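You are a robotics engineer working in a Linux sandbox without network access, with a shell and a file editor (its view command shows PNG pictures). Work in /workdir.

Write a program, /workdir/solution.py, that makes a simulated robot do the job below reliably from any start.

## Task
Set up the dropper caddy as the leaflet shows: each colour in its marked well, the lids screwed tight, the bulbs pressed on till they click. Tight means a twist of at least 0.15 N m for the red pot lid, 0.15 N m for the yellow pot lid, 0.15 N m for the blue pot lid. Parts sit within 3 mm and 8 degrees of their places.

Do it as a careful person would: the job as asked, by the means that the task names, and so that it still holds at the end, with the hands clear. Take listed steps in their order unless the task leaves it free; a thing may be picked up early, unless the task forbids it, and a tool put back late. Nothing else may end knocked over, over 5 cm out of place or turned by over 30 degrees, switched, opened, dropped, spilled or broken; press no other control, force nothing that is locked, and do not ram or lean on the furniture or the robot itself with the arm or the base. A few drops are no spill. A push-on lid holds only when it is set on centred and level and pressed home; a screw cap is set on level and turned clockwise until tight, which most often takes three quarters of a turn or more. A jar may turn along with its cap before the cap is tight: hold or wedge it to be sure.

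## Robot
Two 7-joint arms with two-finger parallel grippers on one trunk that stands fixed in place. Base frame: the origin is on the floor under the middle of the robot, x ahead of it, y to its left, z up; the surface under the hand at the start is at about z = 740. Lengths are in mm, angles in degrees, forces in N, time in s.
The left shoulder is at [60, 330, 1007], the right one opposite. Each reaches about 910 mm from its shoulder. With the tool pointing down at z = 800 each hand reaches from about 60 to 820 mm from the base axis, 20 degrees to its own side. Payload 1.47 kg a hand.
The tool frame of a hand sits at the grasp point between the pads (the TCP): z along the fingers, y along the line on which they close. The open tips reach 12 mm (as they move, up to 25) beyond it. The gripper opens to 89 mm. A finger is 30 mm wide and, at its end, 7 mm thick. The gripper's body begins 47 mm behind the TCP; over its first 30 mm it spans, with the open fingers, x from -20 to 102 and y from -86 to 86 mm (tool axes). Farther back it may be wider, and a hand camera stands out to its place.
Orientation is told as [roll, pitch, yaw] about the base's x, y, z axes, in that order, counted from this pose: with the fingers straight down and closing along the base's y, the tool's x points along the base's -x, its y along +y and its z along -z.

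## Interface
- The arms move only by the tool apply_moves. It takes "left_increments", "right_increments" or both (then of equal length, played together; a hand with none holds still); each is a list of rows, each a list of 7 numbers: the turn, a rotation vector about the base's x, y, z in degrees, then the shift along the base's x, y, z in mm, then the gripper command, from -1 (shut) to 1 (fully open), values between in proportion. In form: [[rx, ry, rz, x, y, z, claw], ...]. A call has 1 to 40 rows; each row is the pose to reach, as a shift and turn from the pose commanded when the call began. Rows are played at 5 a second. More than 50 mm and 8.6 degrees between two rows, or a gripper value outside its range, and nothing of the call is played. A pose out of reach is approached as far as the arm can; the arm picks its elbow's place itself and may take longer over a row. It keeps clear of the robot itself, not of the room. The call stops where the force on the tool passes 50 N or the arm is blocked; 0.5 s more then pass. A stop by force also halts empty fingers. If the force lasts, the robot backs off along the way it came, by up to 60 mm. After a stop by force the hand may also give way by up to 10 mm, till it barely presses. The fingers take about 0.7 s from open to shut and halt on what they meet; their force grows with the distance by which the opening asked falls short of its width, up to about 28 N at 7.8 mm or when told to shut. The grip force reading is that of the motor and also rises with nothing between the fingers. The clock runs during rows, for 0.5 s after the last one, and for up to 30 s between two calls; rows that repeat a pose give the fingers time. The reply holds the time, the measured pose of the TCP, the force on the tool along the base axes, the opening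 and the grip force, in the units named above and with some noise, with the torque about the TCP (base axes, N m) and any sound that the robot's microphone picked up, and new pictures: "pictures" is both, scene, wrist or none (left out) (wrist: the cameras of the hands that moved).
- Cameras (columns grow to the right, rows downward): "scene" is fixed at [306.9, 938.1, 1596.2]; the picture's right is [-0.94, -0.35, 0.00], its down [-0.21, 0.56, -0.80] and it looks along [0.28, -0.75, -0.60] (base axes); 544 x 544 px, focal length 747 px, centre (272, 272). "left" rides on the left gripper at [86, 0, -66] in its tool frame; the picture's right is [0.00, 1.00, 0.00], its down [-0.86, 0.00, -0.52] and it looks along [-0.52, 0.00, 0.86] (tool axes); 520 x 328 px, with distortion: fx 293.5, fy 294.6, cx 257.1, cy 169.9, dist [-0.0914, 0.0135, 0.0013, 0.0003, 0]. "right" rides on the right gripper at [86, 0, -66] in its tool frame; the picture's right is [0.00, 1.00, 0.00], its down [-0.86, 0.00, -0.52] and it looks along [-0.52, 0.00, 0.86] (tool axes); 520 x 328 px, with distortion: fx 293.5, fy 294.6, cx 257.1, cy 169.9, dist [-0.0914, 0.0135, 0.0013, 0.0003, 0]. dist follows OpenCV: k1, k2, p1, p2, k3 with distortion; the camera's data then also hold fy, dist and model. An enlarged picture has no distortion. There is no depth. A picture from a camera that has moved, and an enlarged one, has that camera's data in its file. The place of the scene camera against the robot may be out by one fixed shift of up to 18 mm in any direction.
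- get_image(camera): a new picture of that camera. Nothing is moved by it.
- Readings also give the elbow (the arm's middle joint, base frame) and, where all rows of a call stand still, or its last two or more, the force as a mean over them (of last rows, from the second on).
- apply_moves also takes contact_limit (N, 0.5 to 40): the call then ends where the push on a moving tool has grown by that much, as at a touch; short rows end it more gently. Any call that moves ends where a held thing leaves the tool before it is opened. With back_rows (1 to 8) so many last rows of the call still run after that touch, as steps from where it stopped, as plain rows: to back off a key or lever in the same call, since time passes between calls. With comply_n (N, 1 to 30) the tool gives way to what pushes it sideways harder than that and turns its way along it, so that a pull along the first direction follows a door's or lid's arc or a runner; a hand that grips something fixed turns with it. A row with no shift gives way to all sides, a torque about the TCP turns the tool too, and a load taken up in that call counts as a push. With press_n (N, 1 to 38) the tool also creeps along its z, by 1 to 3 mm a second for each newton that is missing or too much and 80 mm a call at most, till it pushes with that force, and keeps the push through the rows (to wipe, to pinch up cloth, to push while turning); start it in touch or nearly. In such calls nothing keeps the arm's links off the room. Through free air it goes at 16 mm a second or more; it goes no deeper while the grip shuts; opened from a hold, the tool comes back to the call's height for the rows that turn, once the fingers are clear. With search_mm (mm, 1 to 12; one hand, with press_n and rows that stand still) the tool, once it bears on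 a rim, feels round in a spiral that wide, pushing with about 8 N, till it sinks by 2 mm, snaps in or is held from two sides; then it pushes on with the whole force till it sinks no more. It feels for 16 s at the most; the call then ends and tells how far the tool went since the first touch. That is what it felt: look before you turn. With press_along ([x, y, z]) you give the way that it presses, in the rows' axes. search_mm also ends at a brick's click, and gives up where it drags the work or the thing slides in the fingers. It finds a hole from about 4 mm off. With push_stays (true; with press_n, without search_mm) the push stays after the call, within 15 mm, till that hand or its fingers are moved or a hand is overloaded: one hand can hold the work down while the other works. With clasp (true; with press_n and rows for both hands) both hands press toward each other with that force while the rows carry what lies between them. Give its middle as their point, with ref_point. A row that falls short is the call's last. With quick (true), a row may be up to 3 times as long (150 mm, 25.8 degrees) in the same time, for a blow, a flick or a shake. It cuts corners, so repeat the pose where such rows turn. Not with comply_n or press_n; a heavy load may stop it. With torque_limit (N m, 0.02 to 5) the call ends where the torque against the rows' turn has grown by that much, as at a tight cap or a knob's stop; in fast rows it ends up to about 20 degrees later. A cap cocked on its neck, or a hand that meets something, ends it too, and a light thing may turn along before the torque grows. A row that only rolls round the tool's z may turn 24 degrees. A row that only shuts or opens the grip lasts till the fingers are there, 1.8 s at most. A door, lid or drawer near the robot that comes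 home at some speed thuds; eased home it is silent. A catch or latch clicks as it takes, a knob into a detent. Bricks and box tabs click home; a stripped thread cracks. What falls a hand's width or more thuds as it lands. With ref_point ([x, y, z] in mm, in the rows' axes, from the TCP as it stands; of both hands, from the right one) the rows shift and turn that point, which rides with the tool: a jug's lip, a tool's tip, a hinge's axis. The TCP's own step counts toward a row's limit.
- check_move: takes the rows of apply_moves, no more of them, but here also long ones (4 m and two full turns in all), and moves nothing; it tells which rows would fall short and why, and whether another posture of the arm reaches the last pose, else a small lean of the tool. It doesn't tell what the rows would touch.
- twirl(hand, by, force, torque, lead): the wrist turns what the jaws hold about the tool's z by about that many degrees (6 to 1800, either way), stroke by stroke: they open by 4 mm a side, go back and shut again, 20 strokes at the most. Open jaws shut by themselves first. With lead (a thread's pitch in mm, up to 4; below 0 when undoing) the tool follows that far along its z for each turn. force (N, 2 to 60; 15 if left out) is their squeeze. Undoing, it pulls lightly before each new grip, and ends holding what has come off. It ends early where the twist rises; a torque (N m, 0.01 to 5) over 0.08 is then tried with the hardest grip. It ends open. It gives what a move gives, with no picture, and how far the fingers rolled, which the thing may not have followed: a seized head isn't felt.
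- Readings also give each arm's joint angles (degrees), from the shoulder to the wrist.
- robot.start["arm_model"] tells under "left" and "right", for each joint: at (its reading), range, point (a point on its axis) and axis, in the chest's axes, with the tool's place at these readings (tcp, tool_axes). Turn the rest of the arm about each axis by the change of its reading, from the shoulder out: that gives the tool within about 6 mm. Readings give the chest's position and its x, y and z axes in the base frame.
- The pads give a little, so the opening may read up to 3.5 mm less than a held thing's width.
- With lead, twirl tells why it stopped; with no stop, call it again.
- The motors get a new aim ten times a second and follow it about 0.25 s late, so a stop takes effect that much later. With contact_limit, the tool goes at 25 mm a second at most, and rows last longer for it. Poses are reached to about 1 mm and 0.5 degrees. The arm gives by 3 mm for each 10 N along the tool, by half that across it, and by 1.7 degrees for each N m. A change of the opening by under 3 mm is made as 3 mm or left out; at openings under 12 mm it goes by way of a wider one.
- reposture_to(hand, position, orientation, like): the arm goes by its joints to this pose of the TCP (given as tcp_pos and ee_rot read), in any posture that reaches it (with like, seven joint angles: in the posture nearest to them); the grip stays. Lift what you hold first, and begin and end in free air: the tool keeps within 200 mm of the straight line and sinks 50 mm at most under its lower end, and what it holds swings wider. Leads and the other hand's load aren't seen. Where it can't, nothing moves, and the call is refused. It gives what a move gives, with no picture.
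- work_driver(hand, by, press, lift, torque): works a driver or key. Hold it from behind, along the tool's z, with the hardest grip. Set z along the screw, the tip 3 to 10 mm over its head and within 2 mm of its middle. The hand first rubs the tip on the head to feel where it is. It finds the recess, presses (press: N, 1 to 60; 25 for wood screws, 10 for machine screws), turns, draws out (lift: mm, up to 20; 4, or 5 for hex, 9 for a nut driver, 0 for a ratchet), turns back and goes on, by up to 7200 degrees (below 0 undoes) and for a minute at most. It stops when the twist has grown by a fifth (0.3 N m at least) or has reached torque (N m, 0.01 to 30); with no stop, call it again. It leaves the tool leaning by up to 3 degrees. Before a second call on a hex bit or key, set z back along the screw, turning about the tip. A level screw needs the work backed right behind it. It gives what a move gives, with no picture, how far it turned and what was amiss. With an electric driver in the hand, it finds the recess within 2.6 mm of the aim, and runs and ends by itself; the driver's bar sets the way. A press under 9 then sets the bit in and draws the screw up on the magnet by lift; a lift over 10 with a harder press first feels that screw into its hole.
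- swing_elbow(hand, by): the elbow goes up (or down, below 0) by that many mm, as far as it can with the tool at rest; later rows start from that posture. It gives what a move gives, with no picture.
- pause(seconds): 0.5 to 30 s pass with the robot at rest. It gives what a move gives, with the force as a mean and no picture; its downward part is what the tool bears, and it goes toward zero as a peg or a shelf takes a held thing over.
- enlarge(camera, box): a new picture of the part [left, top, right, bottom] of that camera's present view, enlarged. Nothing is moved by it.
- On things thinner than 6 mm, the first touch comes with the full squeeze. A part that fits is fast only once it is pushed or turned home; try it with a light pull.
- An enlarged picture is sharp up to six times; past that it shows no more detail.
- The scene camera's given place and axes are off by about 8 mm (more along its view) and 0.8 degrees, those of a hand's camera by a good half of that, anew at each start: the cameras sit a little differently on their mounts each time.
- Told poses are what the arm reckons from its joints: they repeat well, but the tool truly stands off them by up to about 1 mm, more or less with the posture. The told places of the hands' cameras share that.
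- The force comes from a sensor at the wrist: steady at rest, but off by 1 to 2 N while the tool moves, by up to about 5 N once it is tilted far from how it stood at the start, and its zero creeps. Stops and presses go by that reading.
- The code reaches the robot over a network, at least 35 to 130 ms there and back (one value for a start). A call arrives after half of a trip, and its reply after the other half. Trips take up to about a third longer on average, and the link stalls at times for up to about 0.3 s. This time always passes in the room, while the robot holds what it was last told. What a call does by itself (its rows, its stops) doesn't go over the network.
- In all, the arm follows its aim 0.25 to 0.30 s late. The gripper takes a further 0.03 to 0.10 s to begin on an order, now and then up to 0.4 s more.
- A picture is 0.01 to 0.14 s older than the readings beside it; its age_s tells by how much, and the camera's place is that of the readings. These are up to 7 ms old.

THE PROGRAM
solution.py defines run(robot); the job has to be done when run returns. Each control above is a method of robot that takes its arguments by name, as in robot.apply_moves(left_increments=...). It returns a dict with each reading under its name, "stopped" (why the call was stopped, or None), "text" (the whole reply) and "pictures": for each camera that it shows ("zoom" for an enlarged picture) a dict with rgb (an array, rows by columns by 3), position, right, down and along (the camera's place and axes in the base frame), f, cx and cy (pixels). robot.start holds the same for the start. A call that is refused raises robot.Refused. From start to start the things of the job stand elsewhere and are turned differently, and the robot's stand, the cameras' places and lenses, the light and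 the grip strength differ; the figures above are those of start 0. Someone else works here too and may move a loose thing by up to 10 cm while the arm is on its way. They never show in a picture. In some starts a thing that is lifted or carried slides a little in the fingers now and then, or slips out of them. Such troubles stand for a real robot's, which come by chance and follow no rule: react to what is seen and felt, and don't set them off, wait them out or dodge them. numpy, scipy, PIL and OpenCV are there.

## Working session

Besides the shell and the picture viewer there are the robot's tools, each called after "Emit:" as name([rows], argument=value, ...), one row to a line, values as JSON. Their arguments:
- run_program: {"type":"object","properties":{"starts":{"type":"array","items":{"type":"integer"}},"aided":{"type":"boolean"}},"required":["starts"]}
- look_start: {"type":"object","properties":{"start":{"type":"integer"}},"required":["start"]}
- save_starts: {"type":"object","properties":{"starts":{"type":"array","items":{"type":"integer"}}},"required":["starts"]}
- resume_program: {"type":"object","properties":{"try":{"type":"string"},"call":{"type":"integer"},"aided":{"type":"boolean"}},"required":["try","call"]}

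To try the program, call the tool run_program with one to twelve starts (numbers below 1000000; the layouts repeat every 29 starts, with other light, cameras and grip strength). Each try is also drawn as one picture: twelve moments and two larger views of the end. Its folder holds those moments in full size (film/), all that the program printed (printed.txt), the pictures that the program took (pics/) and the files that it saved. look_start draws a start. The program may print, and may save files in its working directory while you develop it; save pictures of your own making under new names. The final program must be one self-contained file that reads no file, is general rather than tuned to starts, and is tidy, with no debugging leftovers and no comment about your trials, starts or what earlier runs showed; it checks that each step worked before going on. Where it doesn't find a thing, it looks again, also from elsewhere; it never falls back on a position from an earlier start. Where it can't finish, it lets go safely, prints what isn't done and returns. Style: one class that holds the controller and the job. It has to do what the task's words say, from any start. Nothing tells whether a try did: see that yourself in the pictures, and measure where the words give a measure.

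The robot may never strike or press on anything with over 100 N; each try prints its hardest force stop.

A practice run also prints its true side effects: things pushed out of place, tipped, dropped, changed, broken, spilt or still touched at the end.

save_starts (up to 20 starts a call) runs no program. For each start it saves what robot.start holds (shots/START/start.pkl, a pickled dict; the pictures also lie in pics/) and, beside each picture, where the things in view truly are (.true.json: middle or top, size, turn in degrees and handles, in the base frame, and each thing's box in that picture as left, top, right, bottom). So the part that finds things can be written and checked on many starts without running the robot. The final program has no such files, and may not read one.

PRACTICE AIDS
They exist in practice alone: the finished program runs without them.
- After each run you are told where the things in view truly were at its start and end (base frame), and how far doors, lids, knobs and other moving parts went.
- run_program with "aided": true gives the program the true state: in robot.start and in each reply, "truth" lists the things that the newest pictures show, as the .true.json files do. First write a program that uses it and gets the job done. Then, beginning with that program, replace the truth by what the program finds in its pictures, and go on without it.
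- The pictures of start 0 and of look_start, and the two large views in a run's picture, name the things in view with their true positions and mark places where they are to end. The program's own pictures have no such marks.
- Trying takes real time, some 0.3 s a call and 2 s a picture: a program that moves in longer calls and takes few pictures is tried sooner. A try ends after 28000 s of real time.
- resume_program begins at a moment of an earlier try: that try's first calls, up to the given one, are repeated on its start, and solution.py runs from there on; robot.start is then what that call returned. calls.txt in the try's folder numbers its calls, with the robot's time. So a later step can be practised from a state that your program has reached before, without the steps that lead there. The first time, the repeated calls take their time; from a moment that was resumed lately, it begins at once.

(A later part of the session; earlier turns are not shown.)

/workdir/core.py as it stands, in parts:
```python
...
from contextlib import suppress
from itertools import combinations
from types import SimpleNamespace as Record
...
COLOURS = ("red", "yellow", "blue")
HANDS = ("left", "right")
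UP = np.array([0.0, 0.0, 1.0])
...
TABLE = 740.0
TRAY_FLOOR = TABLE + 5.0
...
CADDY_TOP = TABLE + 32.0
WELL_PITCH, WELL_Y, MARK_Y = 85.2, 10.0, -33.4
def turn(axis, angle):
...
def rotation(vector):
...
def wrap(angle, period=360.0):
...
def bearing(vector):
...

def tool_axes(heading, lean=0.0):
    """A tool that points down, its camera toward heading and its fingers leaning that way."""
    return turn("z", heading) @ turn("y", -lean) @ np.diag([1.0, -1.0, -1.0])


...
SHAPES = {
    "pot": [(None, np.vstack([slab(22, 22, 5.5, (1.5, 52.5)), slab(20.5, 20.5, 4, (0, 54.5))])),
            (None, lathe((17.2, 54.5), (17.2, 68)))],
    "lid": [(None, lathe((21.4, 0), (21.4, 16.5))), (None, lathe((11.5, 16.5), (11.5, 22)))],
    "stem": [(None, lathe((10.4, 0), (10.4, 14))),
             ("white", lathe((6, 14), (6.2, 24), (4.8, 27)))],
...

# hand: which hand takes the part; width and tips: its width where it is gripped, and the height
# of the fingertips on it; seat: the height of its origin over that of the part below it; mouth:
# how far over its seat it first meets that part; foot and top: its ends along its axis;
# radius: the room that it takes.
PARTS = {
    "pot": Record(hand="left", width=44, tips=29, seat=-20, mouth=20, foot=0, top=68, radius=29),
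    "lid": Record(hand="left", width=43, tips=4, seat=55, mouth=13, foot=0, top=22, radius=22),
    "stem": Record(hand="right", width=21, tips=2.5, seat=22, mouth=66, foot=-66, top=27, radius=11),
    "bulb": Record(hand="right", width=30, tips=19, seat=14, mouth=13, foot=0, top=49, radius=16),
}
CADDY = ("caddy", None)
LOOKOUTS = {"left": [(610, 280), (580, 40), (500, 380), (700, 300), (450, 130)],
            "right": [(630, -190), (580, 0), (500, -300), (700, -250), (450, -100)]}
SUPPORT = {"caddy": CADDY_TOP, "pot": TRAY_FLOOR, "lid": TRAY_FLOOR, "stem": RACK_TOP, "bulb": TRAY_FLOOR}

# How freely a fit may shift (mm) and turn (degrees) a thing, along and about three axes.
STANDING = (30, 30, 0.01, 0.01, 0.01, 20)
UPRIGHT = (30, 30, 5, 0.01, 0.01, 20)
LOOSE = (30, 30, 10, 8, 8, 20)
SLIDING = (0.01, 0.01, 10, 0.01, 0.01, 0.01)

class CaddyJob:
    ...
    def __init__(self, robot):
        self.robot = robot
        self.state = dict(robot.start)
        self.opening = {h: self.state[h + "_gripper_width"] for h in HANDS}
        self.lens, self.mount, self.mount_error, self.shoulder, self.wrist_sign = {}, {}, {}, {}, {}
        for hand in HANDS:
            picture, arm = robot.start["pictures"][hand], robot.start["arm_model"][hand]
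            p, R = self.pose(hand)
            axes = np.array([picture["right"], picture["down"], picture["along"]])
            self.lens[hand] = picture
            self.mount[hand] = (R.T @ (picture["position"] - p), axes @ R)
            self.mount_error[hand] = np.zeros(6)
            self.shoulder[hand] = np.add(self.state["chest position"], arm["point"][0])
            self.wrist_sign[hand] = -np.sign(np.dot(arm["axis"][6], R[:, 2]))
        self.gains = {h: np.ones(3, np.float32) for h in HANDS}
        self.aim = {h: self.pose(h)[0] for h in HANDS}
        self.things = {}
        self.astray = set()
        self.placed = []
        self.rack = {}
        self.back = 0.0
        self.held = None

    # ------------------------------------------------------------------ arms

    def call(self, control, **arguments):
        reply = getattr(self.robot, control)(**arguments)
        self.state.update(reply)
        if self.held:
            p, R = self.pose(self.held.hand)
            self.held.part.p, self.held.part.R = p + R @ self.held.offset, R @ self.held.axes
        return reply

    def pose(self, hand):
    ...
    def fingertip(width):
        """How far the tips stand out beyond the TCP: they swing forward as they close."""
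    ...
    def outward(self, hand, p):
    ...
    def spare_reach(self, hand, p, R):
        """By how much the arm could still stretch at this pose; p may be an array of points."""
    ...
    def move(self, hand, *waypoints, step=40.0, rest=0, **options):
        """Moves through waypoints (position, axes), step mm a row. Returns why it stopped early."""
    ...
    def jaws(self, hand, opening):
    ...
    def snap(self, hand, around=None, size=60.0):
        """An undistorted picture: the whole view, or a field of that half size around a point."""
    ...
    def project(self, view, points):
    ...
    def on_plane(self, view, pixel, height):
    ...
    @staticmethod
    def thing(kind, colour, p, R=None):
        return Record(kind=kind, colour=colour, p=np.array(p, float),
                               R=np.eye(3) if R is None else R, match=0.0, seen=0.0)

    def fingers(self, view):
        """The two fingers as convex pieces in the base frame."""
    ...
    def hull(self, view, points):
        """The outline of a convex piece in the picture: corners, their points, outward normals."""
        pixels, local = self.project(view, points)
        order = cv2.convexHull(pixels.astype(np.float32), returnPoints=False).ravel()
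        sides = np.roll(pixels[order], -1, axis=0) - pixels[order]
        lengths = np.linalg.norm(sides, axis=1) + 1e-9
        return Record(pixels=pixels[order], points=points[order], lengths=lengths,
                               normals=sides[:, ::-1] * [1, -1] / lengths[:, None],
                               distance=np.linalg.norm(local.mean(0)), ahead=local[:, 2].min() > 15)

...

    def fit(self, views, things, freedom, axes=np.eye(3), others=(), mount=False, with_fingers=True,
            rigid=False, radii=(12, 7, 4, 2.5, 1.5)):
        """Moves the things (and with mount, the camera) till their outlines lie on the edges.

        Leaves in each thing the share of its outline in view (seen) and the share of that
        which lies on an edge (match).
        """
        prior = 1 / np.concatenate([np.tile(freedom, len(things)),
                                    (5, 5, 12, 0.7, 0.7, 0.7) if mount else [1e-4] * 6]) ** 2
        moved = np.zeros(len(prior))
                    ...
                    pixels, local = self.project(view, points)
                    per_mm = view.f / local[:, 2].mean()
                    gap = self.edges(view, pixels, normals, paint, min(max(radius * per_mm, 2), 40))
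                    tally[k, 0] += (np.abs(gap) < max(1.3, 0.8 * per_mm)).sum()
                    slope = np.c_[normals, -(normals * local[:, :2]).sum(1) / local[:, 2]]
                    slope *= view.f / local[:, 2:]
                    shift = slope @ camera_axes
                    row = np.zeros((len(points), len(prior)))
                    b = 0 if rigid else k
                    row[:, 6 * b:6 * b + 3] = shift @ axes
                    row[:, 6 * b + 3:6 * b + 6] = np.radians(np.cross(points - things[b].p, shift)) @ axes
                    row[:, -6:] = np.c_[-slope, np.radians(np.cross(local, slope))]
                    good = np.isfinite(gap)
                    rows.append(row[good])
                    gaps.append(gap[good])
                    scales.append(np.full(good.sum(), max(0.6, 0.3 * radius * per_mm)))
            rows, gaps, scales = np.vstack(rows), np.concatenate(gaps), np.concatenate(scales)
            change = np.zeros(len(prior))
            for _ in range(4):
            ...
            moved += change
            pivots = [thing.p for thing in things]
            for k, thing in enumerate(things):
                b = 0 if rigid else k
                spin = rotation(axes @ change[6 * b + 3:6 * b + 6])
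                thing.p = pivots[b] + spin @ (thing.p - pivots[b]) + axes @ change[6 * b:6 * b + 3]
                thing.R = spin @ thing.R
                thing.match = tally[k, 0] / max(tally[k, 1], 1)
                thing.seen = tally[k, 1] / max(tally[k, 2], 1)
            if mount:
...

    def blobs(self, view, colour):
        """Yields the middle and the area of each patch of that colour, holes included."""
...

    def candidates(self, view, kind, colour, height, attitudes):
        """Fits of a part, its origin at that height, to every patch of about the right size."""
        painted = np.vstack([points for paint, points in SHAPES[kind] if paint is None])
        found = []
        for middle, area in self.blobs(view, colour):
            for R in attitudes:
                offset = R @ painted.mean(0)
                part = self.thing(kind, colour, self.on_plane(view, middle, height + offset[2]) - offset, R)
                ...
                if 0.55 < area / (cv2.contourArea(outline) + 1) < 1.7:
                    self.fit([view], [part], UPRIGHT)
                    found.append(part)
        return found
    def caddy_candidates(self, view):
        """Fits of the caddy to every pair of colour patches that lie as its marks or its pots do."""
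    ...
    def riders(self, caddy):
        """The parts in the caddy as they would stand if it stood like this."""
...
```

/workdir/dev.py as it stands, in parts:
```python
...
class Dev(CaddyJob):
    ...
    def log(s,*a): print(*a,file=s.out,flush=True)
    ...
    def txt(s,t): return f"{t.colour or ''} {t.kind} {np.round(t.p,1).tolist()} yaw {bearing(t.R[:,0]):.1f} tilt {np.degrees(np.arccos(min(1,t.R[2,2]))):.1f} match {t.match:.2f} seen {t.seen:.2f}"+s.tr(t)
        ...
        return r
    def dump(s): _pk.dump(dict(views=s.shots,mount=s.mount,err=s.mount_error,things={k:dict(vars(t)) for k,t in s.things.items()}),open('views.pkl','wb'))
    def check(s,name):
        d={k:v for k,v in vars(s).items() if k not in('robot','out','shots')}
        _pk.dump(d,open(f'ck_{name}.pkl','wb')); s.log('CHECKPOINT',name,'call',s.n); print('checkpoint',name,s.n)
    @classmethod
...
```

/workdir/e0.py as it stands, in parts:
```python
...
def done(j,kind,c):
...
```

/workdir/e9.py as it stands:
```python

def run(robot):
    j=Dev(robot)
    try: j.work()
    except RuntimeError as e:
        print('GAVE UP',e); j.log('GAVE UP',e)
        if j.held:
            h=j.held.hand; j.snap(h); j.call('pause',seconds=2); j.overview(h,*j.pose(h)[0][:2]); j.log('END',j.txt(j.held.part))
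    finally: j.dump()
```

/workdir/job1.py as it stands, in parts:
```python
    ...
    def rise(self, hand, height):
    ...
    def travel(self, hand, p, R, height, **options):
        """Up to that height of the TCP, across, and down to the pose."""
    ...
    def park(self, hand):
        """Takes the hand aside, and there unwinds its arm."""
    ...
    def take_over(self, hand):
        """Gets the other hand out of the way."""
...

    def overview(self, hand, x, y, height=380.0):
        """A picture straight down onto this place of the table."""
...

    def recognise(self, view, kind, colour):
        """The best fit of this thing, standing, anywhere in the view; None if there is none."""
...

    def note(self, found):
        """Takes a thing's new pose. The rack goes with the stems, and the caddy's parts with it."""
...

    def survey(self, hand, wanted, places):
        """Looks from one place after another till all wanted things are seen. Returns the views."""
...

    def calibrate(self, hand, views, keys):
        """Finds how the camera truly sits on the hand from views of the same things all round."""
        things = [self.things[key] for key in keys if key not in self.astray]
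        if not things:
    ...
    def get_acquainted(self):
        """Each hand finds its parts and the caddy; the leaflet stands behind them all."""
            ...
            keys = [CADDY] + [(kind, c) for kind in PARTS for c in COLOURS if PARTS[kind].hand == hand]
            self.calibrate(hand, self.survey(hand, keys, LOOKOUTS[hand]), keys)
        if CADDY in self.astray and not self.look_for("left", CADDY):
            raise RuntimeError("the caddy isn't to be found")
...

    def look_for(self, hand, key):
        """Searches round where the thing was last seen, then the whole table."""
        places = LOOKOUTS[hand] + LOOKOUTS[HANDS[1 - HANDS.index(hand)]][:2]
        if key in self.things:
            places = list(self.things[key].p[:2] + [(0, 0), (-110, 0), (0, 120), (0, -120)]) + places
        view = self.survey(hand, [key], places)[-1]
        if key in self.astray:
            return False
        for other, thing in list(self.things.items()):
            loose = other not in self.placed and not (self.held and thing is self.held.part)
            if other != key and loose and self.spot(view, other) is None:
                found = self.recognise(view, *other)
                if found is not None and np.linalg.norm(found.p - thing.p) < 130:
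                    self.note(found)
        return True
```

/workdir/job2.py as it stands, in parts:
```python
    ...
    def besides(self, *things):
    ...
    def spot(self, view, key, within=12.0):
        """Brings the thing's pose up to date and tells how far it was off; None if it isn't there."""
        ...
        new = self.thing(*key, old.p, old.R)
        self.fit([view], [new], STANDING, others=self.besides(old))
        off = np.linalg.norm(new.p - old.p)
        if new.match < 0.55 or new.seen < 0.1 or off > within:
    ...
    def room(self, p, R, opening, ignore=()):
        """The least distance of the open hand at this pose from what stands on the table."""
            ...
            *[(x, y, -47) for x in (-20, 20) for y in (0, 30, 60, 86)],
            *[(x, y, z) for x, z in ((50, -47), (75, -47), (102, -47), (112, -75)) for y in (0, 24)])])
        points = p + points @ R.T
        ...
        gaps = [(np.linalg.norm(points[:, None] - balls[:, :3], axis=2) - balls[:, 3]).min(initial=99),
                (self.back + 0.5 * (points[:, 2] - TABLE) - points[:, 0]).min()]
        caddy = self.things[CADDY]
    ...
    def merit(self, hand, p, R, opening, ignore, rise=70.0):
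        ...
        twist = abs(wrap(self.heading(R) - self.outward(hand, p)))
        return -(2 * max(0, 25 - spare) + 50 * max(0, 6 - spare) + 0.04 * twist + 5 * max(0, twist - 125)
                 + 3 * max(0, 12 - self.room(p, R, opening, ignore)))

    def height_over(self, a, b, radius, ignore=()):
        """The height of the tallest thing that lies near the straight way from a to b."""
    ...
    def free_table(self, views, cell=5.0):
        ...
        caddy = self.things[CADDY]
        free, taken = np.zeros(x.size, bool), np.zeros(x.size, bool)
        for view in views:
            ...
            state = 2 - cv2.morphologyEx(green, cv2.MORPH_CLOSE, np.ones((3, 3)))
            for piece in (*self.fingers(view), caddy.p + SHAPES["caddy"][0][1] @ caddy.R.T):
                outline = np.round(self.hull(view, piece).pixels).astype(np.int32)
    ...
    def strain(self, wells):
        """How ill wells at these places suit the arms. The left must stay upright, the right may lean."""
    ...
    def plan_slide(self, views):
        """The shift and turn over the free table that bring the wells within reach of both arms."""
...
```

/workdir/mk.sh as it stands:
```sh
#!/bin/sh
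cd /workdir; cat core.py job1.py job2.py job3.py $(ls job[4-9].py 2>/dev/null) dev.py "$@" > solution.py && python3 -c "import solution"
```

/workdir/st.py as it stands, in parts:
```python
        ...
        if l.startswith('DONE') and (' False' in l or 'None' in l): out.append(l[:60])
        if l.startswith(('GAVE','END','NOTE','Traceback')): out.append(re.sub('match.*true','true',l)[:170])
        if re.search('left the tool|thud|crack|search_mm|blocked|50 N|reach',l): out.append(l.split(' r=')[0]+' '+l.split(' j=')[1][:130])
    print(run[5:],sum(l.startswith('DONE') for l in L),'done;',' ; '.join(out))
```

```bash
cd /workdir && mkdir -p old && cp core.py job?.py dev.py old/ && python3 - <<'E'
import re
s=open('core.py').read()
def rep(s,a,b):
    assert s.count(a)==1,(s.count(a),a); return s.replace(a,b)
a=s.index("# hand: which hand takes"); b=s.index('CADDY = ("caddy", None)')
s=s[:a]+'''# hand: which hand takes the part; width and tips: its width where it is gripped, and the height
# of the fingertips on it; foot and top: its ends along its axis; radius: the room that it takes;
# seat: the height of its origin over that of the part below it. Counted up from the seat:
# mouth, where it first meets that part; entered, where it is surely in; loose, where it rests
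# unfastened. lying: the tilt at which it comes to rest when it has fallen over.
PARTS = {
    "pot": Record(hand="left", width=44, tips=29, foot=0, top=68, radius=29,
                  seat=-20, mouth=20, entered=10, loose=0, lying=90),
    "lid": Record(hand="left", width=43, tips=4, foot=0, top=22, radius=22,
                  seat=55, mouth=13, entered=8, loose=5, lying=None),
    "stem": Record(hand="right", width=21, tips=2.5, foot=-66, top=27, radius=11,
                   seat=22, mouth=66, entered=15, loose=0, lying=84),
    "bulb": Record(hand="right", width=30, tips=19, foot=0, top=49, radius=16,
                   seat=14, mouth=13, entered=6, loose=11, lying=90),
}
'''+s[b:]
s=rep(s,'''def tool_axes(heading''','''def tilt_of(axes):
    """The shortest turn from upright to the z of these axes."""
    return Rotation.align_vectors([axes[:, 2]], [UP])[0].as_matrix()


def tool_axes(heading''')
s=rep(s,'''        self.back = 0.0
''','''        self.back = 0.0
        self.berth = np.zeros(3)
''')
s=rep(s,'''        return Record(kind=kind, colour=colour, p=np.array(p, float),
                               R=np.eye(3) if R is None else R, match=0.0, seen=0.0)''','''        return Record(kind=kind, colour=colour, p=np.array(p, float), R=R, match=0.0, seen=0.0)''')
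s=rep(s,"def thing(kind, colour, p, R=None):","def thing(kind, colour, p, R):")
s=rep(s,'''                               normals=sides[:, ::-1] * [1, -1] / lengths[:, None],
                               distance=''','''                      normals=sides[:, ::-1] * [1, -1] / lengths[:, None],
                      distance=''')
s=rep(s,'''    def candidates(self, view, kind, colour, height, attitudes):
        """Fits of a part, its origin at that height, to every patch of about the right size."""''','''    def candidates(self, view, kind, colour, rests, others=()):
        """Fits of a part, at each (height, axes) of rests, to every patch of about the right size."""''')
s=rep(s,"            for R in attitudes:\n","            for height, R in rests:\n")
s=rep(s,"self.fit([view], [part], UPRIGHT)","self.fit([view], [part], UPRIGHT, others=others)")
s=rep(s,"LOOSE = (30, 30, 10, 8, 8, 20)","LOOSE = (30, 30, 15, 4, 4, 20)")
s=rep(s,"UPRIGHT = (30, 30, 5, 0.01, 0.01, 20)","UNSURE_HEIGHT = (30, 30, 5, 0.01, 0.01, 20)").replace("UPRIGHT","UNSURE_HEIGHT").replace("STANDING","RESTING")
# the fit's axes argument is not needed
s=rep(s,'''    def fit(self, views, things, freedom, axes=np.eye(3), others=(), mount=False, with_fingers=True,
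            rigid=False, radii=(12, 7, 4, 2.5, 1.5)):''','''    def fit(self, views, things, freedom, others=(), mount=False, with_fingers=True,
            radii=(12, 7, 4, 2.5, 1.5)):''')
s=rep(s,'''                    b = 0 if rigid else k
                    row[:, 6 * b:6 * b + 3] = shift @ axes
                    row[:, 6 * b + 3:6 * b + 6] = np.radians(np.cross(points - things[b].p, shift)) @ axes
''','''                    row[:, 6 * k:6 * k + 6] = np.c_[shift, np.radians(np.cross(points - things[k].p, shift))]
''')
s=rep(s,'''            pivots = [thing.p for thing in things]
            for k, thing in enumerate(things):
                b = 0 if rigid else k
                spin = rotation(axes @ change[6 * b + 3:6 * b + 6])
                thing.p = pivots[b] + spin @ (thing.p - pivots[b]) + axes @ change[6 * b:6 * b + 3]
                thing.R = spin @ thing.R
''','''            for k, thing in enumerate(things):
                thing.p = thing.p + change[6 * k:6 * k + 3]
                thing.R = rotation(change[6 * k + 3:6 * k + 6]) @ thing.R
''')
s=s.replace("along and about three axes.","along and about the base's axes.")
s=rep(s,"SLIDING = (0.01","ROUND = (30, 30, 0.01, 0.01, 0.01, 0.01)\nSLIDING = (0.01")
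open('core.py','w').write(s)

s=open('job1.py').read().replace("STANDING","RESTING")
a=s.index("    def recognise("); b=s.index("    def note(")
s=s[:a]+'''    def standing(self, kind, height):
        return [(height, turn("z", yaw)) for yaw in ((0, 30, 60) if kind == "pot" else (0,))]

    def in_bounds(self, kind, p):
        """The beads further to the right belong to another job, and look much like lids."""
        return p[1] > (-250 if kind == "lid" else -520)

    def recognise(self, view, kind, colour):
        """The best fit of this thing, standing as it is laid out; None if there is none."""
        if kind == "caddy":
            found = self.caddy_candidates(view)
        else:
            found = [t for t in self.candidates(view, kind, colour, self.standing(kind, SUPPORT[kind]))
                     if self.in_bounds(kind, t.p)
                     and all(np.linalg.norm((t.p - u.p)[:2]) > 30 for u in self.stack(colour))]
        best = max((t for t in found if t.match > 0.55 and t.seen > 0.5), key=lambda t: t.match, default=None)
        if best is not None:
            best.p = self.on_plane(view, self.project(view, best.p[None])[0][0], SUPPORT[kind])
        return best

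    def examine(self, view, kind, colour):
        """Zooms in on each patch of a part's colour: it may stand or lie there, on whatever."""
        size, caddy, hand = PARTS[kind], self.things[CADDY], view.hand
        others = self.besides(*filter(None, [self.things.get((kind, colour))]))
        found = []
        for middle, _ in self.blobs(view, colour):
            p = self.on_plane(view, middle, CADDY_TOP)
            if p[0] > self.back + 40 or not self.in_bounds(kind, p):
                continue
            floor = CADDY_TOP if (np.abs((p - caddy.p) @ caddy.R) < [140, 55, 9]).all() else TRAY_FLOOR
            rests = self.standing(kind, max(floor, SUPPORT[kind]))
            if size.lying:
                rests += [(floor - 2 + size.width / 2, turn("z", yaw) @ turn("y", size.lying))
                          for yaw in range(0, 360, 30)]
            close = self.snap(hand, p, 70)
            found += [(t, close) for t in self.candidates(close, kind, colour, rests, others)
                      if t.match > 0.55 and t.seen > 0.4]
        if not found:
            return None
        part, close = max(found, key=lambda pair: pair[0].match)
        return part if self.triangulate(part, close, others) else None

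    def triangulate(self, part, view, others):
        """Adds views from two sides to find the part's height and tilt. False if they belie it."""
        views = [view]
        for way in ((-70, 80), (-70, -80)):
            self.hover_camera(view.hand, *part.p[:2] + way, 320)
            views.append(self.snap(view.hand, part.p, 70))
        self.fit(views, [part], LOOSE, others=others, radii=(18, 12, 7, 4, 2.5, 1.5))
        if part.R[2, 2] > 0.98:
            part.R = tilt_of(part.R).T @ part.R
            self.fit(views, [part], UNSURE_HEIGHT, others=others)
            if abs(part.p[2] - SUPPORT[part.kind]) < 2.5:
                part.p[2] = SUPPORT[part.kind]
        return part.match > 0.55

'''+s[b:]
a=s.index("    def overview("); b=s.index("    def standing(")
s=s[:a]+'''    def hover_camera(self, hand, x, y, height=380.0):
        """Has the camera look straight down onto this place of the table, or as near as it gets."""
        R = tool_axes(0, 28)
        p = np.array([x, y, TABLE + height]) - R @ self.mount[hand][0]
        while self.spare_reach(hand, p, R) < 20:
            p += 0.03 * (self.shoulder[hand] - p) * [1, 1, 0]
        self.travel(hand, p, R, 1010 if self.held else 960)

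    def overview(self, hand, x, y):
        self.hover_camera(hand, x, y)
        return self.snap(hand)

'''+s[b:]
a=s.index("    def survey("); b=s.index("    def calibrate(")
s=s[:a]+'''    def survey(self, hand, wanted):
        """Looks from one place after another till all wanted things are seen. Returns the views."""
        views, missing = [], set(wanted)
        for place in LOOKOUTS[hand]:
            views.append(self.overview(hand, *place))
            for key in sorted(missing, key=str):
                found = self.recognise(views[-1], *key)
                if found is not None:
                    self.note(found)
                    missing.remove(key)
            if not missing:
                break
        return views

    def known(self, key):
        return key in self.things and key not in self.astray

'''+s[b:]
s=rep(s,"for key in keys if key not in self.astray]","for key in keys if self.known(key)]")
s=rep(s,"self.survey(hand, keys, LOOKOUTS[hand])","self.survey(hand, keys)")
s=rep(s,'if CADDY in self.astray and not self.look_for("left", CADDY):','if not self.known(CADDY) and not self.look_for("left", CADDY):')
a=s.index("    def look_for(")
s=s[:a]+'''    def look_for(self, hand, key):
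        """Searches round where the thing was last seen, then the whole table."""
        self.astray.add(key)
        places = LOOKOUTS[hand] + LOOKOUTS[HANDS[1 - HANDS.index(hand)]][:2]
        if key in self.things:
            places = list(self.things[key].p[:2] + [(0, 0), (-110, 0), (0, 120), (0, -120)]) + places
        for place in places:
            view = self.overview(hand, *place)
            found = self.recognise(view, *key) if key == CADDY else self.examine(view, *key)
            if found is not None:
                self.note(found)
                self.review(view, key)
                return True
        return False

    def review(self, view, moved):
        """Where one thing has been moved, those that share its tray may have gone along."""
        for key, thing in list(self.things.items()):
            carried = self.held and thing is self.held.part
            if key != moved and key not in self.placed and not carried and self.spot(view, key) is None:
                found = self.recognise(view, *key)
                if found is not None and np.linalg.norm(found.p - thing.p) < 130:
                    self.note(found)
'''
open('job1.py','w').write(s)

s=open('job2.py').read()
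s=rep(s,'''        self.fit([view], [new], STANDING, others=self.besides(old))
''','''        featureless = old.kind not in ("caddy", "pot") and old.R[2, 2] > 0.98
        self.fit([view], [new], ROUND if featureless else RESTING, others=self.besides(old))
''')
s=rep(s,'''            *[(x, y, z) for x, z in ((50, -47), (75, -47), (102, -47), (112, -75)) for y in (0, 24)])])''',
'''            *[(x, y, z) for x, z in ((50, -47), (75, -47), (102, -47), (112, -75)) for y in (0, 24)],
            *[(x, y, z) for x, y in ((-45, 0), (-30, 35)) for z in range(-90, -260, -40)])])''')
s=rep(s,'''                (self.back + 0.5 * (points[:, 2] - TABLE) - points[:, 0]).min()]''','''                (self.back + 0.5 * (points[:, 2] - TABLE) - points[:, 0]).min()]''')
s=rep(s,'''        return -(2 * max(0, 25 - spare) + 50 * max(0, 6 - spare) + 0.04 * twist + 5 * max(0, twist - 125)
                 + 3 * max(0, 12 - self.room(p, R, opening, ignore)))''','''        wrist = p - 247.0 * R[:, 2]
        cramped = max(0, 280 - np.linalg.norm(wrist - self.shoulder[hand]), 220 - wrist[0])
        return -(2 * max(0, 25 - spare) + 50 * max(0, 6 - spare) + 0.04 * twist + 5 * max(0, twist - 125)
                 + cramped + 3 * max(0, 12 - self.room(p, R, opening, ignore)))''')
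s=rep(s,'''            for piece in (*self.fingers(view), caddy.p + SHAPES["caddy"][0][1] @ caddy.R.T):''','''            for piece in self.fingers(view) + pieces:''')
s=rep(s,'''        free, taken = np.zeros''','''        pieces = [t.p + shape @ t.R.T for t in (caddy, *self.riders(caddy)) for _, shape in SHAPES[t.kind]]
        free, taken = np.zeros''')
open('job2.py','w').write(s)
E
cat > job3.py <<'E'

    def handles(self):
        """Where the caddy can be taken: by a wall between two empty wells, or by a pot in a well.

        Yields the place of the fingertips in the caddy's frame, the width there, the heading
        against the caddy, and the things that the hand may come close to.
        """
        caddy = self.things[CADDY]
        for k, colour in enumerate(COLOURS):
            stack = self.stack(colour)
            if k and not stack and not self.stack(COLOURS[k - 1]):
                for heading in (-90, 90):
                    yield ((k - 1.5) * WELL_PITCH, WELL_Y, -11), 39.4, heading, [caddy]
            if len(stack) in (1, 2):
                for heading in (0, 90, 180, 270):
                    yield ((k - 1) * WELL_PITCH, WELL_Y, 12), 44.0, heading, [caddy, *stack]

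    def slide_caddy(self, shift, angle):
        """Takes the caddy by its best handle and slides it over the table."""
        caddy, opening = self.things[CADDY], 68.0

        def grip(handle, lean, shift=0.0, angle=0.0):
            place, width, heading, _ = handle
            R = tool_axes(bearing(caddy.R[:, 0]) + angle + heading, lean)
            return caddy.p + shift + turn("z", angle) @ caddy.R @ place - R[:, 2] * self.fingertip(width), R

        def merit(plan):
            hand, handle, lean = plan
            return 10 * (hand == "left") - 0.3 * lean + sum(
                self.merit(hand, *grip(handle, lean, *way), opening, handle[3]) for way in ((), (shift, angle)))

        hand, handle, lean = max(product(HANDS, self.handles(), (0, 12, 24)), key=merit)
        self.take_over(hand)
        self.opening[hand] = opening
        if self.approach(hand, CADDY, lambda: grip(handle, lean)):
            self.jaws(hand, 0)
            if abs(self.width(hand) - handle[1]) < 4:
                self.move(hand, grip(handle, lean, shift, angle), step=10, rest=1)
                self.note(self.thing(*CADDY, caddy.p + shift, turn("z", angle) @ caddy.R))
            self.let_go(hand, opening)
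            if self.spot(self.snap(hand), CADDY) is not None:
                return
        self.look_for(hand, CADDY)

    def ill_placed(self):
        """Whether the caddy has come to stand too far out for the arms, and can be fetched."""
        return (self.known(CADDY) and np.linalg.norm(self.things[CADDY].p - self.berth) > 15
                and self.strain(np.array([self.seat("pot", c)[:2] for c in COLOURS])) > 45
                and any(self.handles()))

    def fetch_caddy(self):
        """Slides the caddy to where both hands can work on all its wells, unless it stands so."""
        caddy = self.things[CADDY]
        for _ in range(3):
            if not self.ill_placed():
                return
            self.take_over("left")
            views = [self.overview("left", *caddy.p[:2] + way) for way in ((-190, 0), (-40, 0))]
            if self.spot(views[-1], CADDY) is None:
                self.look_for("left", CADDY)
                continue
            x, y, angle = self.plan_slide(views)
            if np.hypot(x, y) + 2 * abs(angle) < 15:
                break
            self.slide_caddy(np.array([x, y, 0]), angle)
        self.berth = caddy.p

    # ------------------------------------------------------------------ taking parts

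    def approach(self, hand, key, grip):
        """Brings the open hand round the thing; grip() gives the pose for where it now is."""
        size = 200.0 if key == CADDY else 60.0
        p, R = grip()
        self.travel(hand, p + UP * 55, R, max(self.height_over(self.pose(hand)[0], p, 70) + 45, p[2] + 55))
        if self.spot(self.snap(hand, p, size), key) is None:
            return False
        p, R = grip()
        touched = self.move(hand, (p + UP * 45, R), (p, R), step=5, rest=1, contact_limit=5)
        if touched or self.spot(self.snap(hand, p, size), key, within=6) is None:
            self.move(hand, self.rise(hand, p[2] + 55))
            return False
        if np.linalg.norm(grip()[0] - self.pose(hand)[0]) > 1.5:
            self.move(hand, grip(), rest=1)
        return True

    def let_go(self, hand, opening):
        self.held = None
        self.jaws(hand, opening)
        self.move(hand, self.rise(hand, self.pose(hand)[0][2] + 60), step=20, rest=1)

    def grip_pose(self, kind, origin, tilt, heading, lean):
        """The pose of the tool on a part with that origin and tilt; a great lean holds it from its side."""
        size, R, a = PARTS[kind], tool_axes(heading, lean), np.radians(lean)
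        back, past = (0.35 * lean, 0.0) if lean < 45 else (0.0, 0.27 * size.width)
        height = size.tips + (15 - back) * np.sin(a) + past * np.cos(a)
        return origin + tilt @ (UP * height - R @ [-back, 0, self.fingertip(size.width) - past]), tilt @ R

    def best_heading(self, kind, origin, axes, lean, ignore):
        """The merit and the heading of the best grip pose; a pot is held by its flats."""
        size, tilt = PARTS[kind], tilt_of(axes)
        if axes[2, 2] < 0.7:
            headings = [bearing(axes[:, 2])]
        elif kind == "pot":
            headings = bearing(tilt.T @ axes[:, 0]) + np.arange(0, 360, 90)
        else:
            headings = self.outward(size.hand, origin) + np.arange(-120, 121, 15)
        return max((self.merit(size.hand, *self.grip_pose(kind, origin, tilt, h, lean), size.width + 22,
                               ignore, size.mouth + 40), h) for h in headings)

    def seat_heading(self, part, lean):
        caddy = self.things[CADDY]
        return self.best_heading(part.kind, self.seat(part.kind, part.colour), caddy.R, lean,
                                 [part, caddy, *self.stack(part.colour)])

    def plan_grip(self, part):
        """The lean and the heading with which to take the part, so that it can also be put in place."""
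        plans = []
        for lean in (0, 10, 20, 30) if part.R[2, 2] > 0.7 else (70, 80, 90):
            merit, heading = self.best_heading(part.kind, part.p, part.R, lean, [part])
            plans.append((merit + self.seat_heading(part, lean)[0] - 0.8 * lean, lean, heading))
        return max(plans)[1:]

    def pick(self, part):
        """Takes the part. A bulb is squeezed only once it is off its peg, which it would clamp."""
        size = PARTS[part.kind]
        hand = size.hand
        lean, heading = self.plan_grip(part)
        p, R = self.grip_pose(part.kind, part.p, tilt_of(part.R), heading, lean)
        place, axes = part.R.T @ (p - part.p), part.R.T @ R
        self.opening[hand] = size.width + 22
        if not self.approach(hand, (part.kind, part.colour), lambda: (part.p + part.R @ place, part.R @ axes)):
            return False
        self.jaws(hand, 22 if part.kind == "bulb" else 0)
        if not -7 < self.width(hand) - size.width < 4:
            self.let_go(hand, size.width + 22)
            return False
        p, R = self.pose(hand)
        squared = R.T @ tilt_of(part.R) @ turn("z", self.heading(tilt_of(part.R).T @ R))
        self.held = Record(part=part, hand=hand, lean=lean, source=(p, R), axes=squared,
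                           offset=R.T @ (part.p - p) * [1, 0, 1])
        if part.kind == "bulb":
            for _ in range(3):
                if not self.move(hand, (p + UP * 16, R), step=3):
                    break
            self.jaws(hand, 0)
        return True

    def holding(self):
        size = PARTS[self.held.part.kind]
        return 0.55 * size.width < self.width(self.held.hand) < size.width + 12

    def check_hold(self, view):
        """Measures how far the held part has slid between the fingers. A bulb is flattened."""
        held, part = self.held, self.held.part
        flat = np.diag([1, min(view.width / 30.4, 1) if part.kind == "bulb" else 1, 1])
        seen = self.thing(part.kind, part.colour, part.p, view.R @ flat @ held.axes)
        self.fit([view], [seen], SLIDING, others=self.stack(part.colour), with_fingers=False,
                 radii=(8, 5, 3, 2, 1.5))
        if seen.match > 0.35 and not -1.5 < seen.p[2] - part.p[2] < 3:
            held.offset = held.offset + view.R.T @ (seen.p - part.p)

    def carry(self, p, R):
        """Carries the held part low over whatever is in the way. False if it is lost."""
        held, part = self.held, self.held.part
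        sweep, margin = (45, 15) if held.lean < 45 else (250, 40)
        hang = max(-(S @ held.offset)[2] for S in (R, self.pose(held.hand)[1])) - PARTS[part.kind].foot
        for _ in range(3):
            if not self.holding():
                return False
            floor = self.height_over(part.p, p, sweep, [part])
            if not self.travel(held.hand, p, R, floor + margin + hang, step=25):
                break
            self.jaws(held.hand, 0)
        return self.holding()

    def put_back(self):
        """Frees the hand: sets the part down where it came from, or notes where it was lost."""
        hand, part, (p, R) = self.held.hand, self.held.part, self.held.source
        size = PARTS[part.kind]
        if self.carry(p + UP * (size.mouth + 15), R):
            self.move(hand, (p - UP * 2, R), step=4, contact_limit=4)
        self.let_go(hand, size.width + 22)
        seat = self.seat(part.kind, part.colour)
        if np.linalg.norm((part.p - seat)[:2]) < 6:
            part.p, part.R = seat + UP * size.loose, self.things[CADDY].R
        else:
            self.astray.add((part.kind, part.colour))

    # ------------------------------------------------------------------ putting parts in place

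    def over_seat(self, heading, lift):
        """The pose of the tool that holds the part upright, that high over its seat."""
        held, part = self.held, self.held.part
        R = tool_axes(heading, held.lean)
        R = tilt_of(R @ held.axes).T @ R
        if part.kind == "pot":
            R = turn("z", wrap(bearing(self.things[CADDY].R[:, 0]) - bearing(R @ held.axes[:, 0]), 90)) @ R
        return self.seat(part.kind, part.colour) + UP * lift - R @ held.offset, R

    def line_up(self):
        """Brings the held part just over its seat. Returns the heading; None if that fails."""
        hand, part = self.held.hand, self.held.part
        size = PARTS[part.kind]
        heading = self.seat_heading(part, self.held.lean)[1]
        if self.ill_placed() or not self.carry(*self.over_seat(heading, size.mouth + 36)):
            return None
        if self.spot(self.snap(hand), CADDY) is None:
            self.look_for(hand, CADDY)
            return None
        view = self.snap(hand, part.p + UP * (size.foot / 2 - 10), 55)
        if part.kind in ("lid", "bulb"):
            below = self.stack(part.colour)[-1]
            self.spot(view, (below.kind, below.colour), within=3)
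        self.check_hold(view)
        touched = self.move(hand, *(self.over_seat(heading, size.mouth + lift) for lift in (30, 4)),
                            step=5, rest=1, contact_limit=4)
        return None if touched or self.spot(self.snap(hand), CADDY, within=3) is None else heading

    def insert(self):
        """Lowers the part till it touches, and feels for the opening if that is too early."""
        hand, part = self.held.hand, self.held.part
        heading = self.line_up()
        if heading is None or not self.move(hand, self.over_seat(heading, -6), step=4, contact_limit=4):
            return False
        depth = self.seat(part.kind, part.colour)[2] + PARTS[part.kind].entered
        for options in ({"press_n": 10 if part.kind == "bulb" else 6}, {"press_n": 10, "search_mm": 5}):
            if self.holding() and part.p[2] > depth:
                self.move(hand, rest=5, press_along=[0, 0, -1], **options)
        return self.holding() and part.p[2] <= depth

    def sits(self, part):
        """Looks whether the part is in its place: from where the hand is, else from elsewhere."""
        size, key = PARTS[part.kind], (part.kind, part.colour)
        for way in (None, (-120, 0), (0, 130)):
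            if way:
                self.hover_camera(size.hand, *part.p[:2] + way, 330)
            if self.spot(self.snap(size.hand, part.p + UP * size.top / 2), key, within=3.5) is not None:
                return True
            if self.spot(self.snap(size.hand), CADDY) is None:
                self.look_for(size.hand, CADDY)
        return False
E
cat > job4.py <<'E'

    # ------------------------------------------------------------------ fastening

    def swing_range(self, p, ignore):
        """The widest run of headings that the upright left hand can sweep at this point."""
        headings = self.outward("left", p) + np.arange(-120, 121, 10)
        free = [self.room(p, tool_axes(h), 60, ignore) > 4 for h in headings]
        runs = [(b - a, a, b) for a in range(len(free)) for b in range(a, len(free)) if all(free[a:b + 1])]
        _, first, last = max(runs, default=(0, 10, 14))
        return headings[first], headings[last]

    def twist(self, angle, step, **options):
        """Turns the left hand clockwise. Returns how far it got and whether it was stopped."""
        before = self.heading(self.pose("left")[1])
        count = min(int(np.ceil(angle / step)), 39)
        rows = [[0, 0, -a, 0, 0, 0, -1] for a in np.linspace(0, angle, count + 1)[1:]]
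        stopped = self.call("apply_moves", left_increments=rows + rows[-1:], **options)["stopped"]
        return wrap(before - self.heading(self.pose("left")[1])), bool(stopped)

    def screw(self, lid):
        """Turns the lid, stroke by stroke, till it holds against the hand at rest.

        A lid that binds too early is cocked; it is undone again, as is one that never binds.
        """
        pot = self.things["pot", lid.colour]
        p = pot.p + UP * (61.5 + self.fingertip(43))
        low, high = self.swing_range(p, [lid, pot])
        stroke = 0 if self.held.lean else (self.heading(self.pose("left")[1]) - low + 30) % 360 - 30
        self.held = None
        total, snug, tight = 0.0, False, False
        for _ in range(45):
            if stroke < 10:
                stroke = min(high - low, 60 if snug else 360)
                self.jaws("left", 60)
                self.move("left", (p + UP * 2, tool_axes(low + stroke)))
                self.move("left", (p, tool_axes(low + stroke)), rest=1)
                self.jaws("left", 0)
            if abs(self.width("left") - PARTS["lid"].width) > 5:
                return False
            if snug:
                turned = self.twist(2.5, 2.5)[0]
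                tight = self.state["left_ft_torque"][2] > TIGHT
                snug = self.state["left_ft_torque"][2] > 0.05
            else:
                angle, step = (min(150, 460 - total), 6) if total < 440 else (110, 3)
                turned, snug = self.twist(min(stroke, angle), step, press_n=4, torque_limit=0.12)
            total, stroke = total + turned, stroke - turned
            if tight or total > 1000:
                break
        if tight and total > 270:
            return True
        self.call("twirl", hand="left", by=-min(total, 540) - 60, force=28, lead=-3)
        return False

    def click(self, bulb):
        """Presses the bulb harder and harder till it is heard to snap on; at last from above."""
        for force in (22, 27, 32):
            if not self.snapped:
                self.move("right", rest=5, press_n=force, press_along=[0, 0, -1])
        if not self.snapped:
            heading, lean = self.heading(self.pose("right")[1]), min(self.held.lean, 20)
            self.let_go("right", 48)
            self.opening["right"] = 0
            R = tool_axes(heading, lean)
            p = self.seat("bulb", bulb.colour) + UP * PARTS["bulb"].top - R[:, 2] * self.fingertip(0)
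            self.travel("right", p + UP * 25, R, p[2] + 25)
            self.move("right", (p, R), step=4, contact_limit=4)
            self.move("right", rest=5, press_n=30, press_along=[0, 0, -1])
            self.move("right", self.rise("right", p[2] + 10))
        return self.snapped

    # ------------------------------------------------------------------ the job

    def install(self, kind, colour):
        """One attempt to get this part into its place. True when nothing more can be done for it."""
        key, size = (kind, colour), PARTS[kind]
        self.take_over(size.hand)
        if not self.known(CADDY) and not self.look_for(size.hand, CADDY):
            raise RuntimeError("the caddy isn't to be found")
        self.fetch_caddy()
        self.take_over(size.hand)
        if not self.known(key) and not self.look_for(size.hand, key):
            return False
        part = self.things[key]
        if not self.pick(part):
            self.astray.add(key)
            return False
        self.snapped = False
        if not any(self.holding() and self.insert() for _ in range(3)):
            self.put_back()
            return False
        fast = self.screw(part) if kind == "lid" else self.click(part) if kind == "bulb" else True
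        self.let_go(size.hand, size.width + 18)
        part.p, part.R = self.seat(kind, colour), turn("z", bearing(part.R[:, 0]))
        if kind == "lid" and not fast:
            part.p = part.p + UP * size.loose
            return False
        self.placed.append(key)
        if not self.sits(part):
            self.placed.remove(key)
            self.astray.add(key)
            return False
        if fast:
            self.done.add(key)
        return True

    def assemble(self):
        """The leaflet's steps in their order. Nothing is put onto a part that isn't done."""
        self.get_acquainted()
        for level, kind in enumerate(PARTS):
            for colour in COLOURS:
                if all((below, colour) in self.done for below in list(PARTS)[:level]):
                    any(self.install(kind, colour) for _ in range(ATTEMPTS))

    def work(self):
        try:
            self.assemble()
        except (RuntimeError, self.robot.Refused) as trouble:
            print("Stopped:", trouble)
        with suppress(self.robot.Refused):
            if self.held:
                self.put_back()
            for hand in HANDS:
                self.jaws(hand, max(self.opening[hand], 60))
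                self.park(hand)
        missing = [f"{colour} {kind}" for kind in PARTS for colour in COLOURS if (kind, colour) not in self.done]
        print("Not done: " + ", ".join(missing) if missing else "The caddy is set up.")
E
python3 - <<'E'
s=open('/workdir/core.py').read()
s=s.replace("from itertools import combinations","from itertools import combinations, product")
s=s.replace('''        self.held = None

''','''        self.done = set()
        self.held = None
        self.snapped = False

''',1)
s=s.replace('''        self.state.update(reply)
''','''        self.state.update(reply)
        self.snapped |= "snap" in reply["text"]
''')
s=s.replace('''CADDY = ("caddy", None)
''','''CADDY = ("caddy", None)
TIGHT = 0.26  # N m as the wrist reads it: the 0.15 asked, and a margin
ATTEMPTS = 4
''')
open('/workdir/core.py','w').write(s)
E
grep -h "snap" runs/018_start*/trace.txt | grep -v "snap left\|snap right" | sed 's/.*j=\[[^]]*\]//' | sort | uniq -c | sort -rn | head; grep -h "search_mm" runs/018_start1[48]/trace.txt | sed 's/.*j=\[[^]]*\]//' | head -2
```

```text
     36  {'press_n': 22, 'press_along': [0, 0, -1]} heard: snap
 {'press_along': [0, 0, -1], 'press_n': 10, 'search_mm': 5} the left tool went since the first touch: [-1.4, 0.2, -17.2] | stopped in row 6 (left hand): it sank and bears again, or is held from two sides; the commanded pose is now the measured one
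 {'press_along': [0, 0, -1], 'press_n': 10, 'search_mm': 5} the left tool went since the first touch: [-0.9, 0.3, -6.9] | stopped in row 6 (left hand): it sank and bears again, or is held from two sides; the commanded pose is now the measured one
```

```bash
cd /workdir && python3 - <<'E'
s=open('core.py').read()
s=s.replace('''self.snapped |= "snap" in reply["text"]''','''self.snapped |= "snap" in reply["text"].partition("heard:")[2]''')
open('core.py','w').write(s)
s=open('job3.py').read()
s=s.replace('''            if not self.ill_placed():
                return
''','''            if not self.ill_placed():
                break
''')
open('job3.py','w').write(s)
s=open('dev.py').read()
s=s.replace("    def dump(s)",'''    def check_hold(s,view):
        o=s.held.offset.copy(); s.quiet=1; super().check_hold(view); s.quiet=0
        s.log('   hold',round((view.R@(s.held.offset-o))[2],1),1,s.txt(s.held.part))
    def install(s,kind,colour):
        s.log('INSTALL',kind,colour,'call',s.n); 
        if colour=='red' and (kind,colour) not in getattr(s,'tried',()): s.check(kind)
        s.tried=getattr(s,'tried',())+((kind,colour),); s.total=0
        r=super().install(kind,colour); s.log('DONE' if r else 'NOTE failed',(kind,colour),(kind,colour) in s.done); return r
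    def twist(s,*a,**k):
        r=super().twist(*a,**k); s.total+=r[0]; s.log('  total',round(s.total)); return r
    def insert(s):
        r=super().insert(); s.log('INSERT' if r else 'NOTE insert failed',s.txt(s.held.part)); return r
    def look_for(s,hand,key):
        s.log('LOOK',key); r=super().look_for(hand,key); s.log('NOTE look',key,r,s.txt(s.things[key]) if r else ''); return r
    def plan_grip(s,part):
        r=super().plan_grip(part); s.log('   plan',np.round(r),np.round(s.seat_heading(part,r[0]))); return r
    drops={}
    def carry(s,p,R):
        part=s.held.part; f=s.drops.pop((part.kind,part.colour),None)
        if f is not None:
            h=s.held.hand; q,S=s.pose(h); z=s.height_over(part.p,p,45,[part])+15-PARTS[part.kind].foot+q[2]-part.p[2]
            m=q+f*(p-q); m[2]=max(z,p[2]) if f>0.1 else z; s.travel(h,m,S if f<1 else R,z,step=25); s.jaws(h,s.width(h)+14); s.call('pause',seconds=1); s.jaws(h,0); s.log('NOTE dropped',part.kind,part.colour,np.round(part.p))
        return super().carry(p,R)
    def dump(s)''')
s=s.replace("print('checkpoint',name,s.n)","")
open('dev.py','w').write(s)
open('e9.py','w').write('''
def run(robot):
    j=Dev(robot)
    try: j.work()
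    finally: j.dump()
''')
open('e12.py','w').write('''
def run(robot):
    j=Dev(robot); rs=np.random.RandomState(int(abs(robot.start['left_tcp_pos'][0])*10))
    j.drops={(k,COLOURS[rs.randint(3)]):rs.uniform(0,0.9) for k in PARTS}; j.log('DROPS',j.drops)
    try: j.work()
    finally: j.dump()
''')
s=open('st.py').read()
s=s.replace("re.sub('match.*true','true',l)[:170]","re.sub('match.*true','true',l)[:150]").replace("' ; '.join(out)","''.join('\\n    '+o for o in out)").replace("|search_mm|","|")
open('st.py','w').write(s)
E
./mk.sh e12.py && python3 -m pyflakes solution.py 2>/dev/null | head
```

```text
(no output)
```

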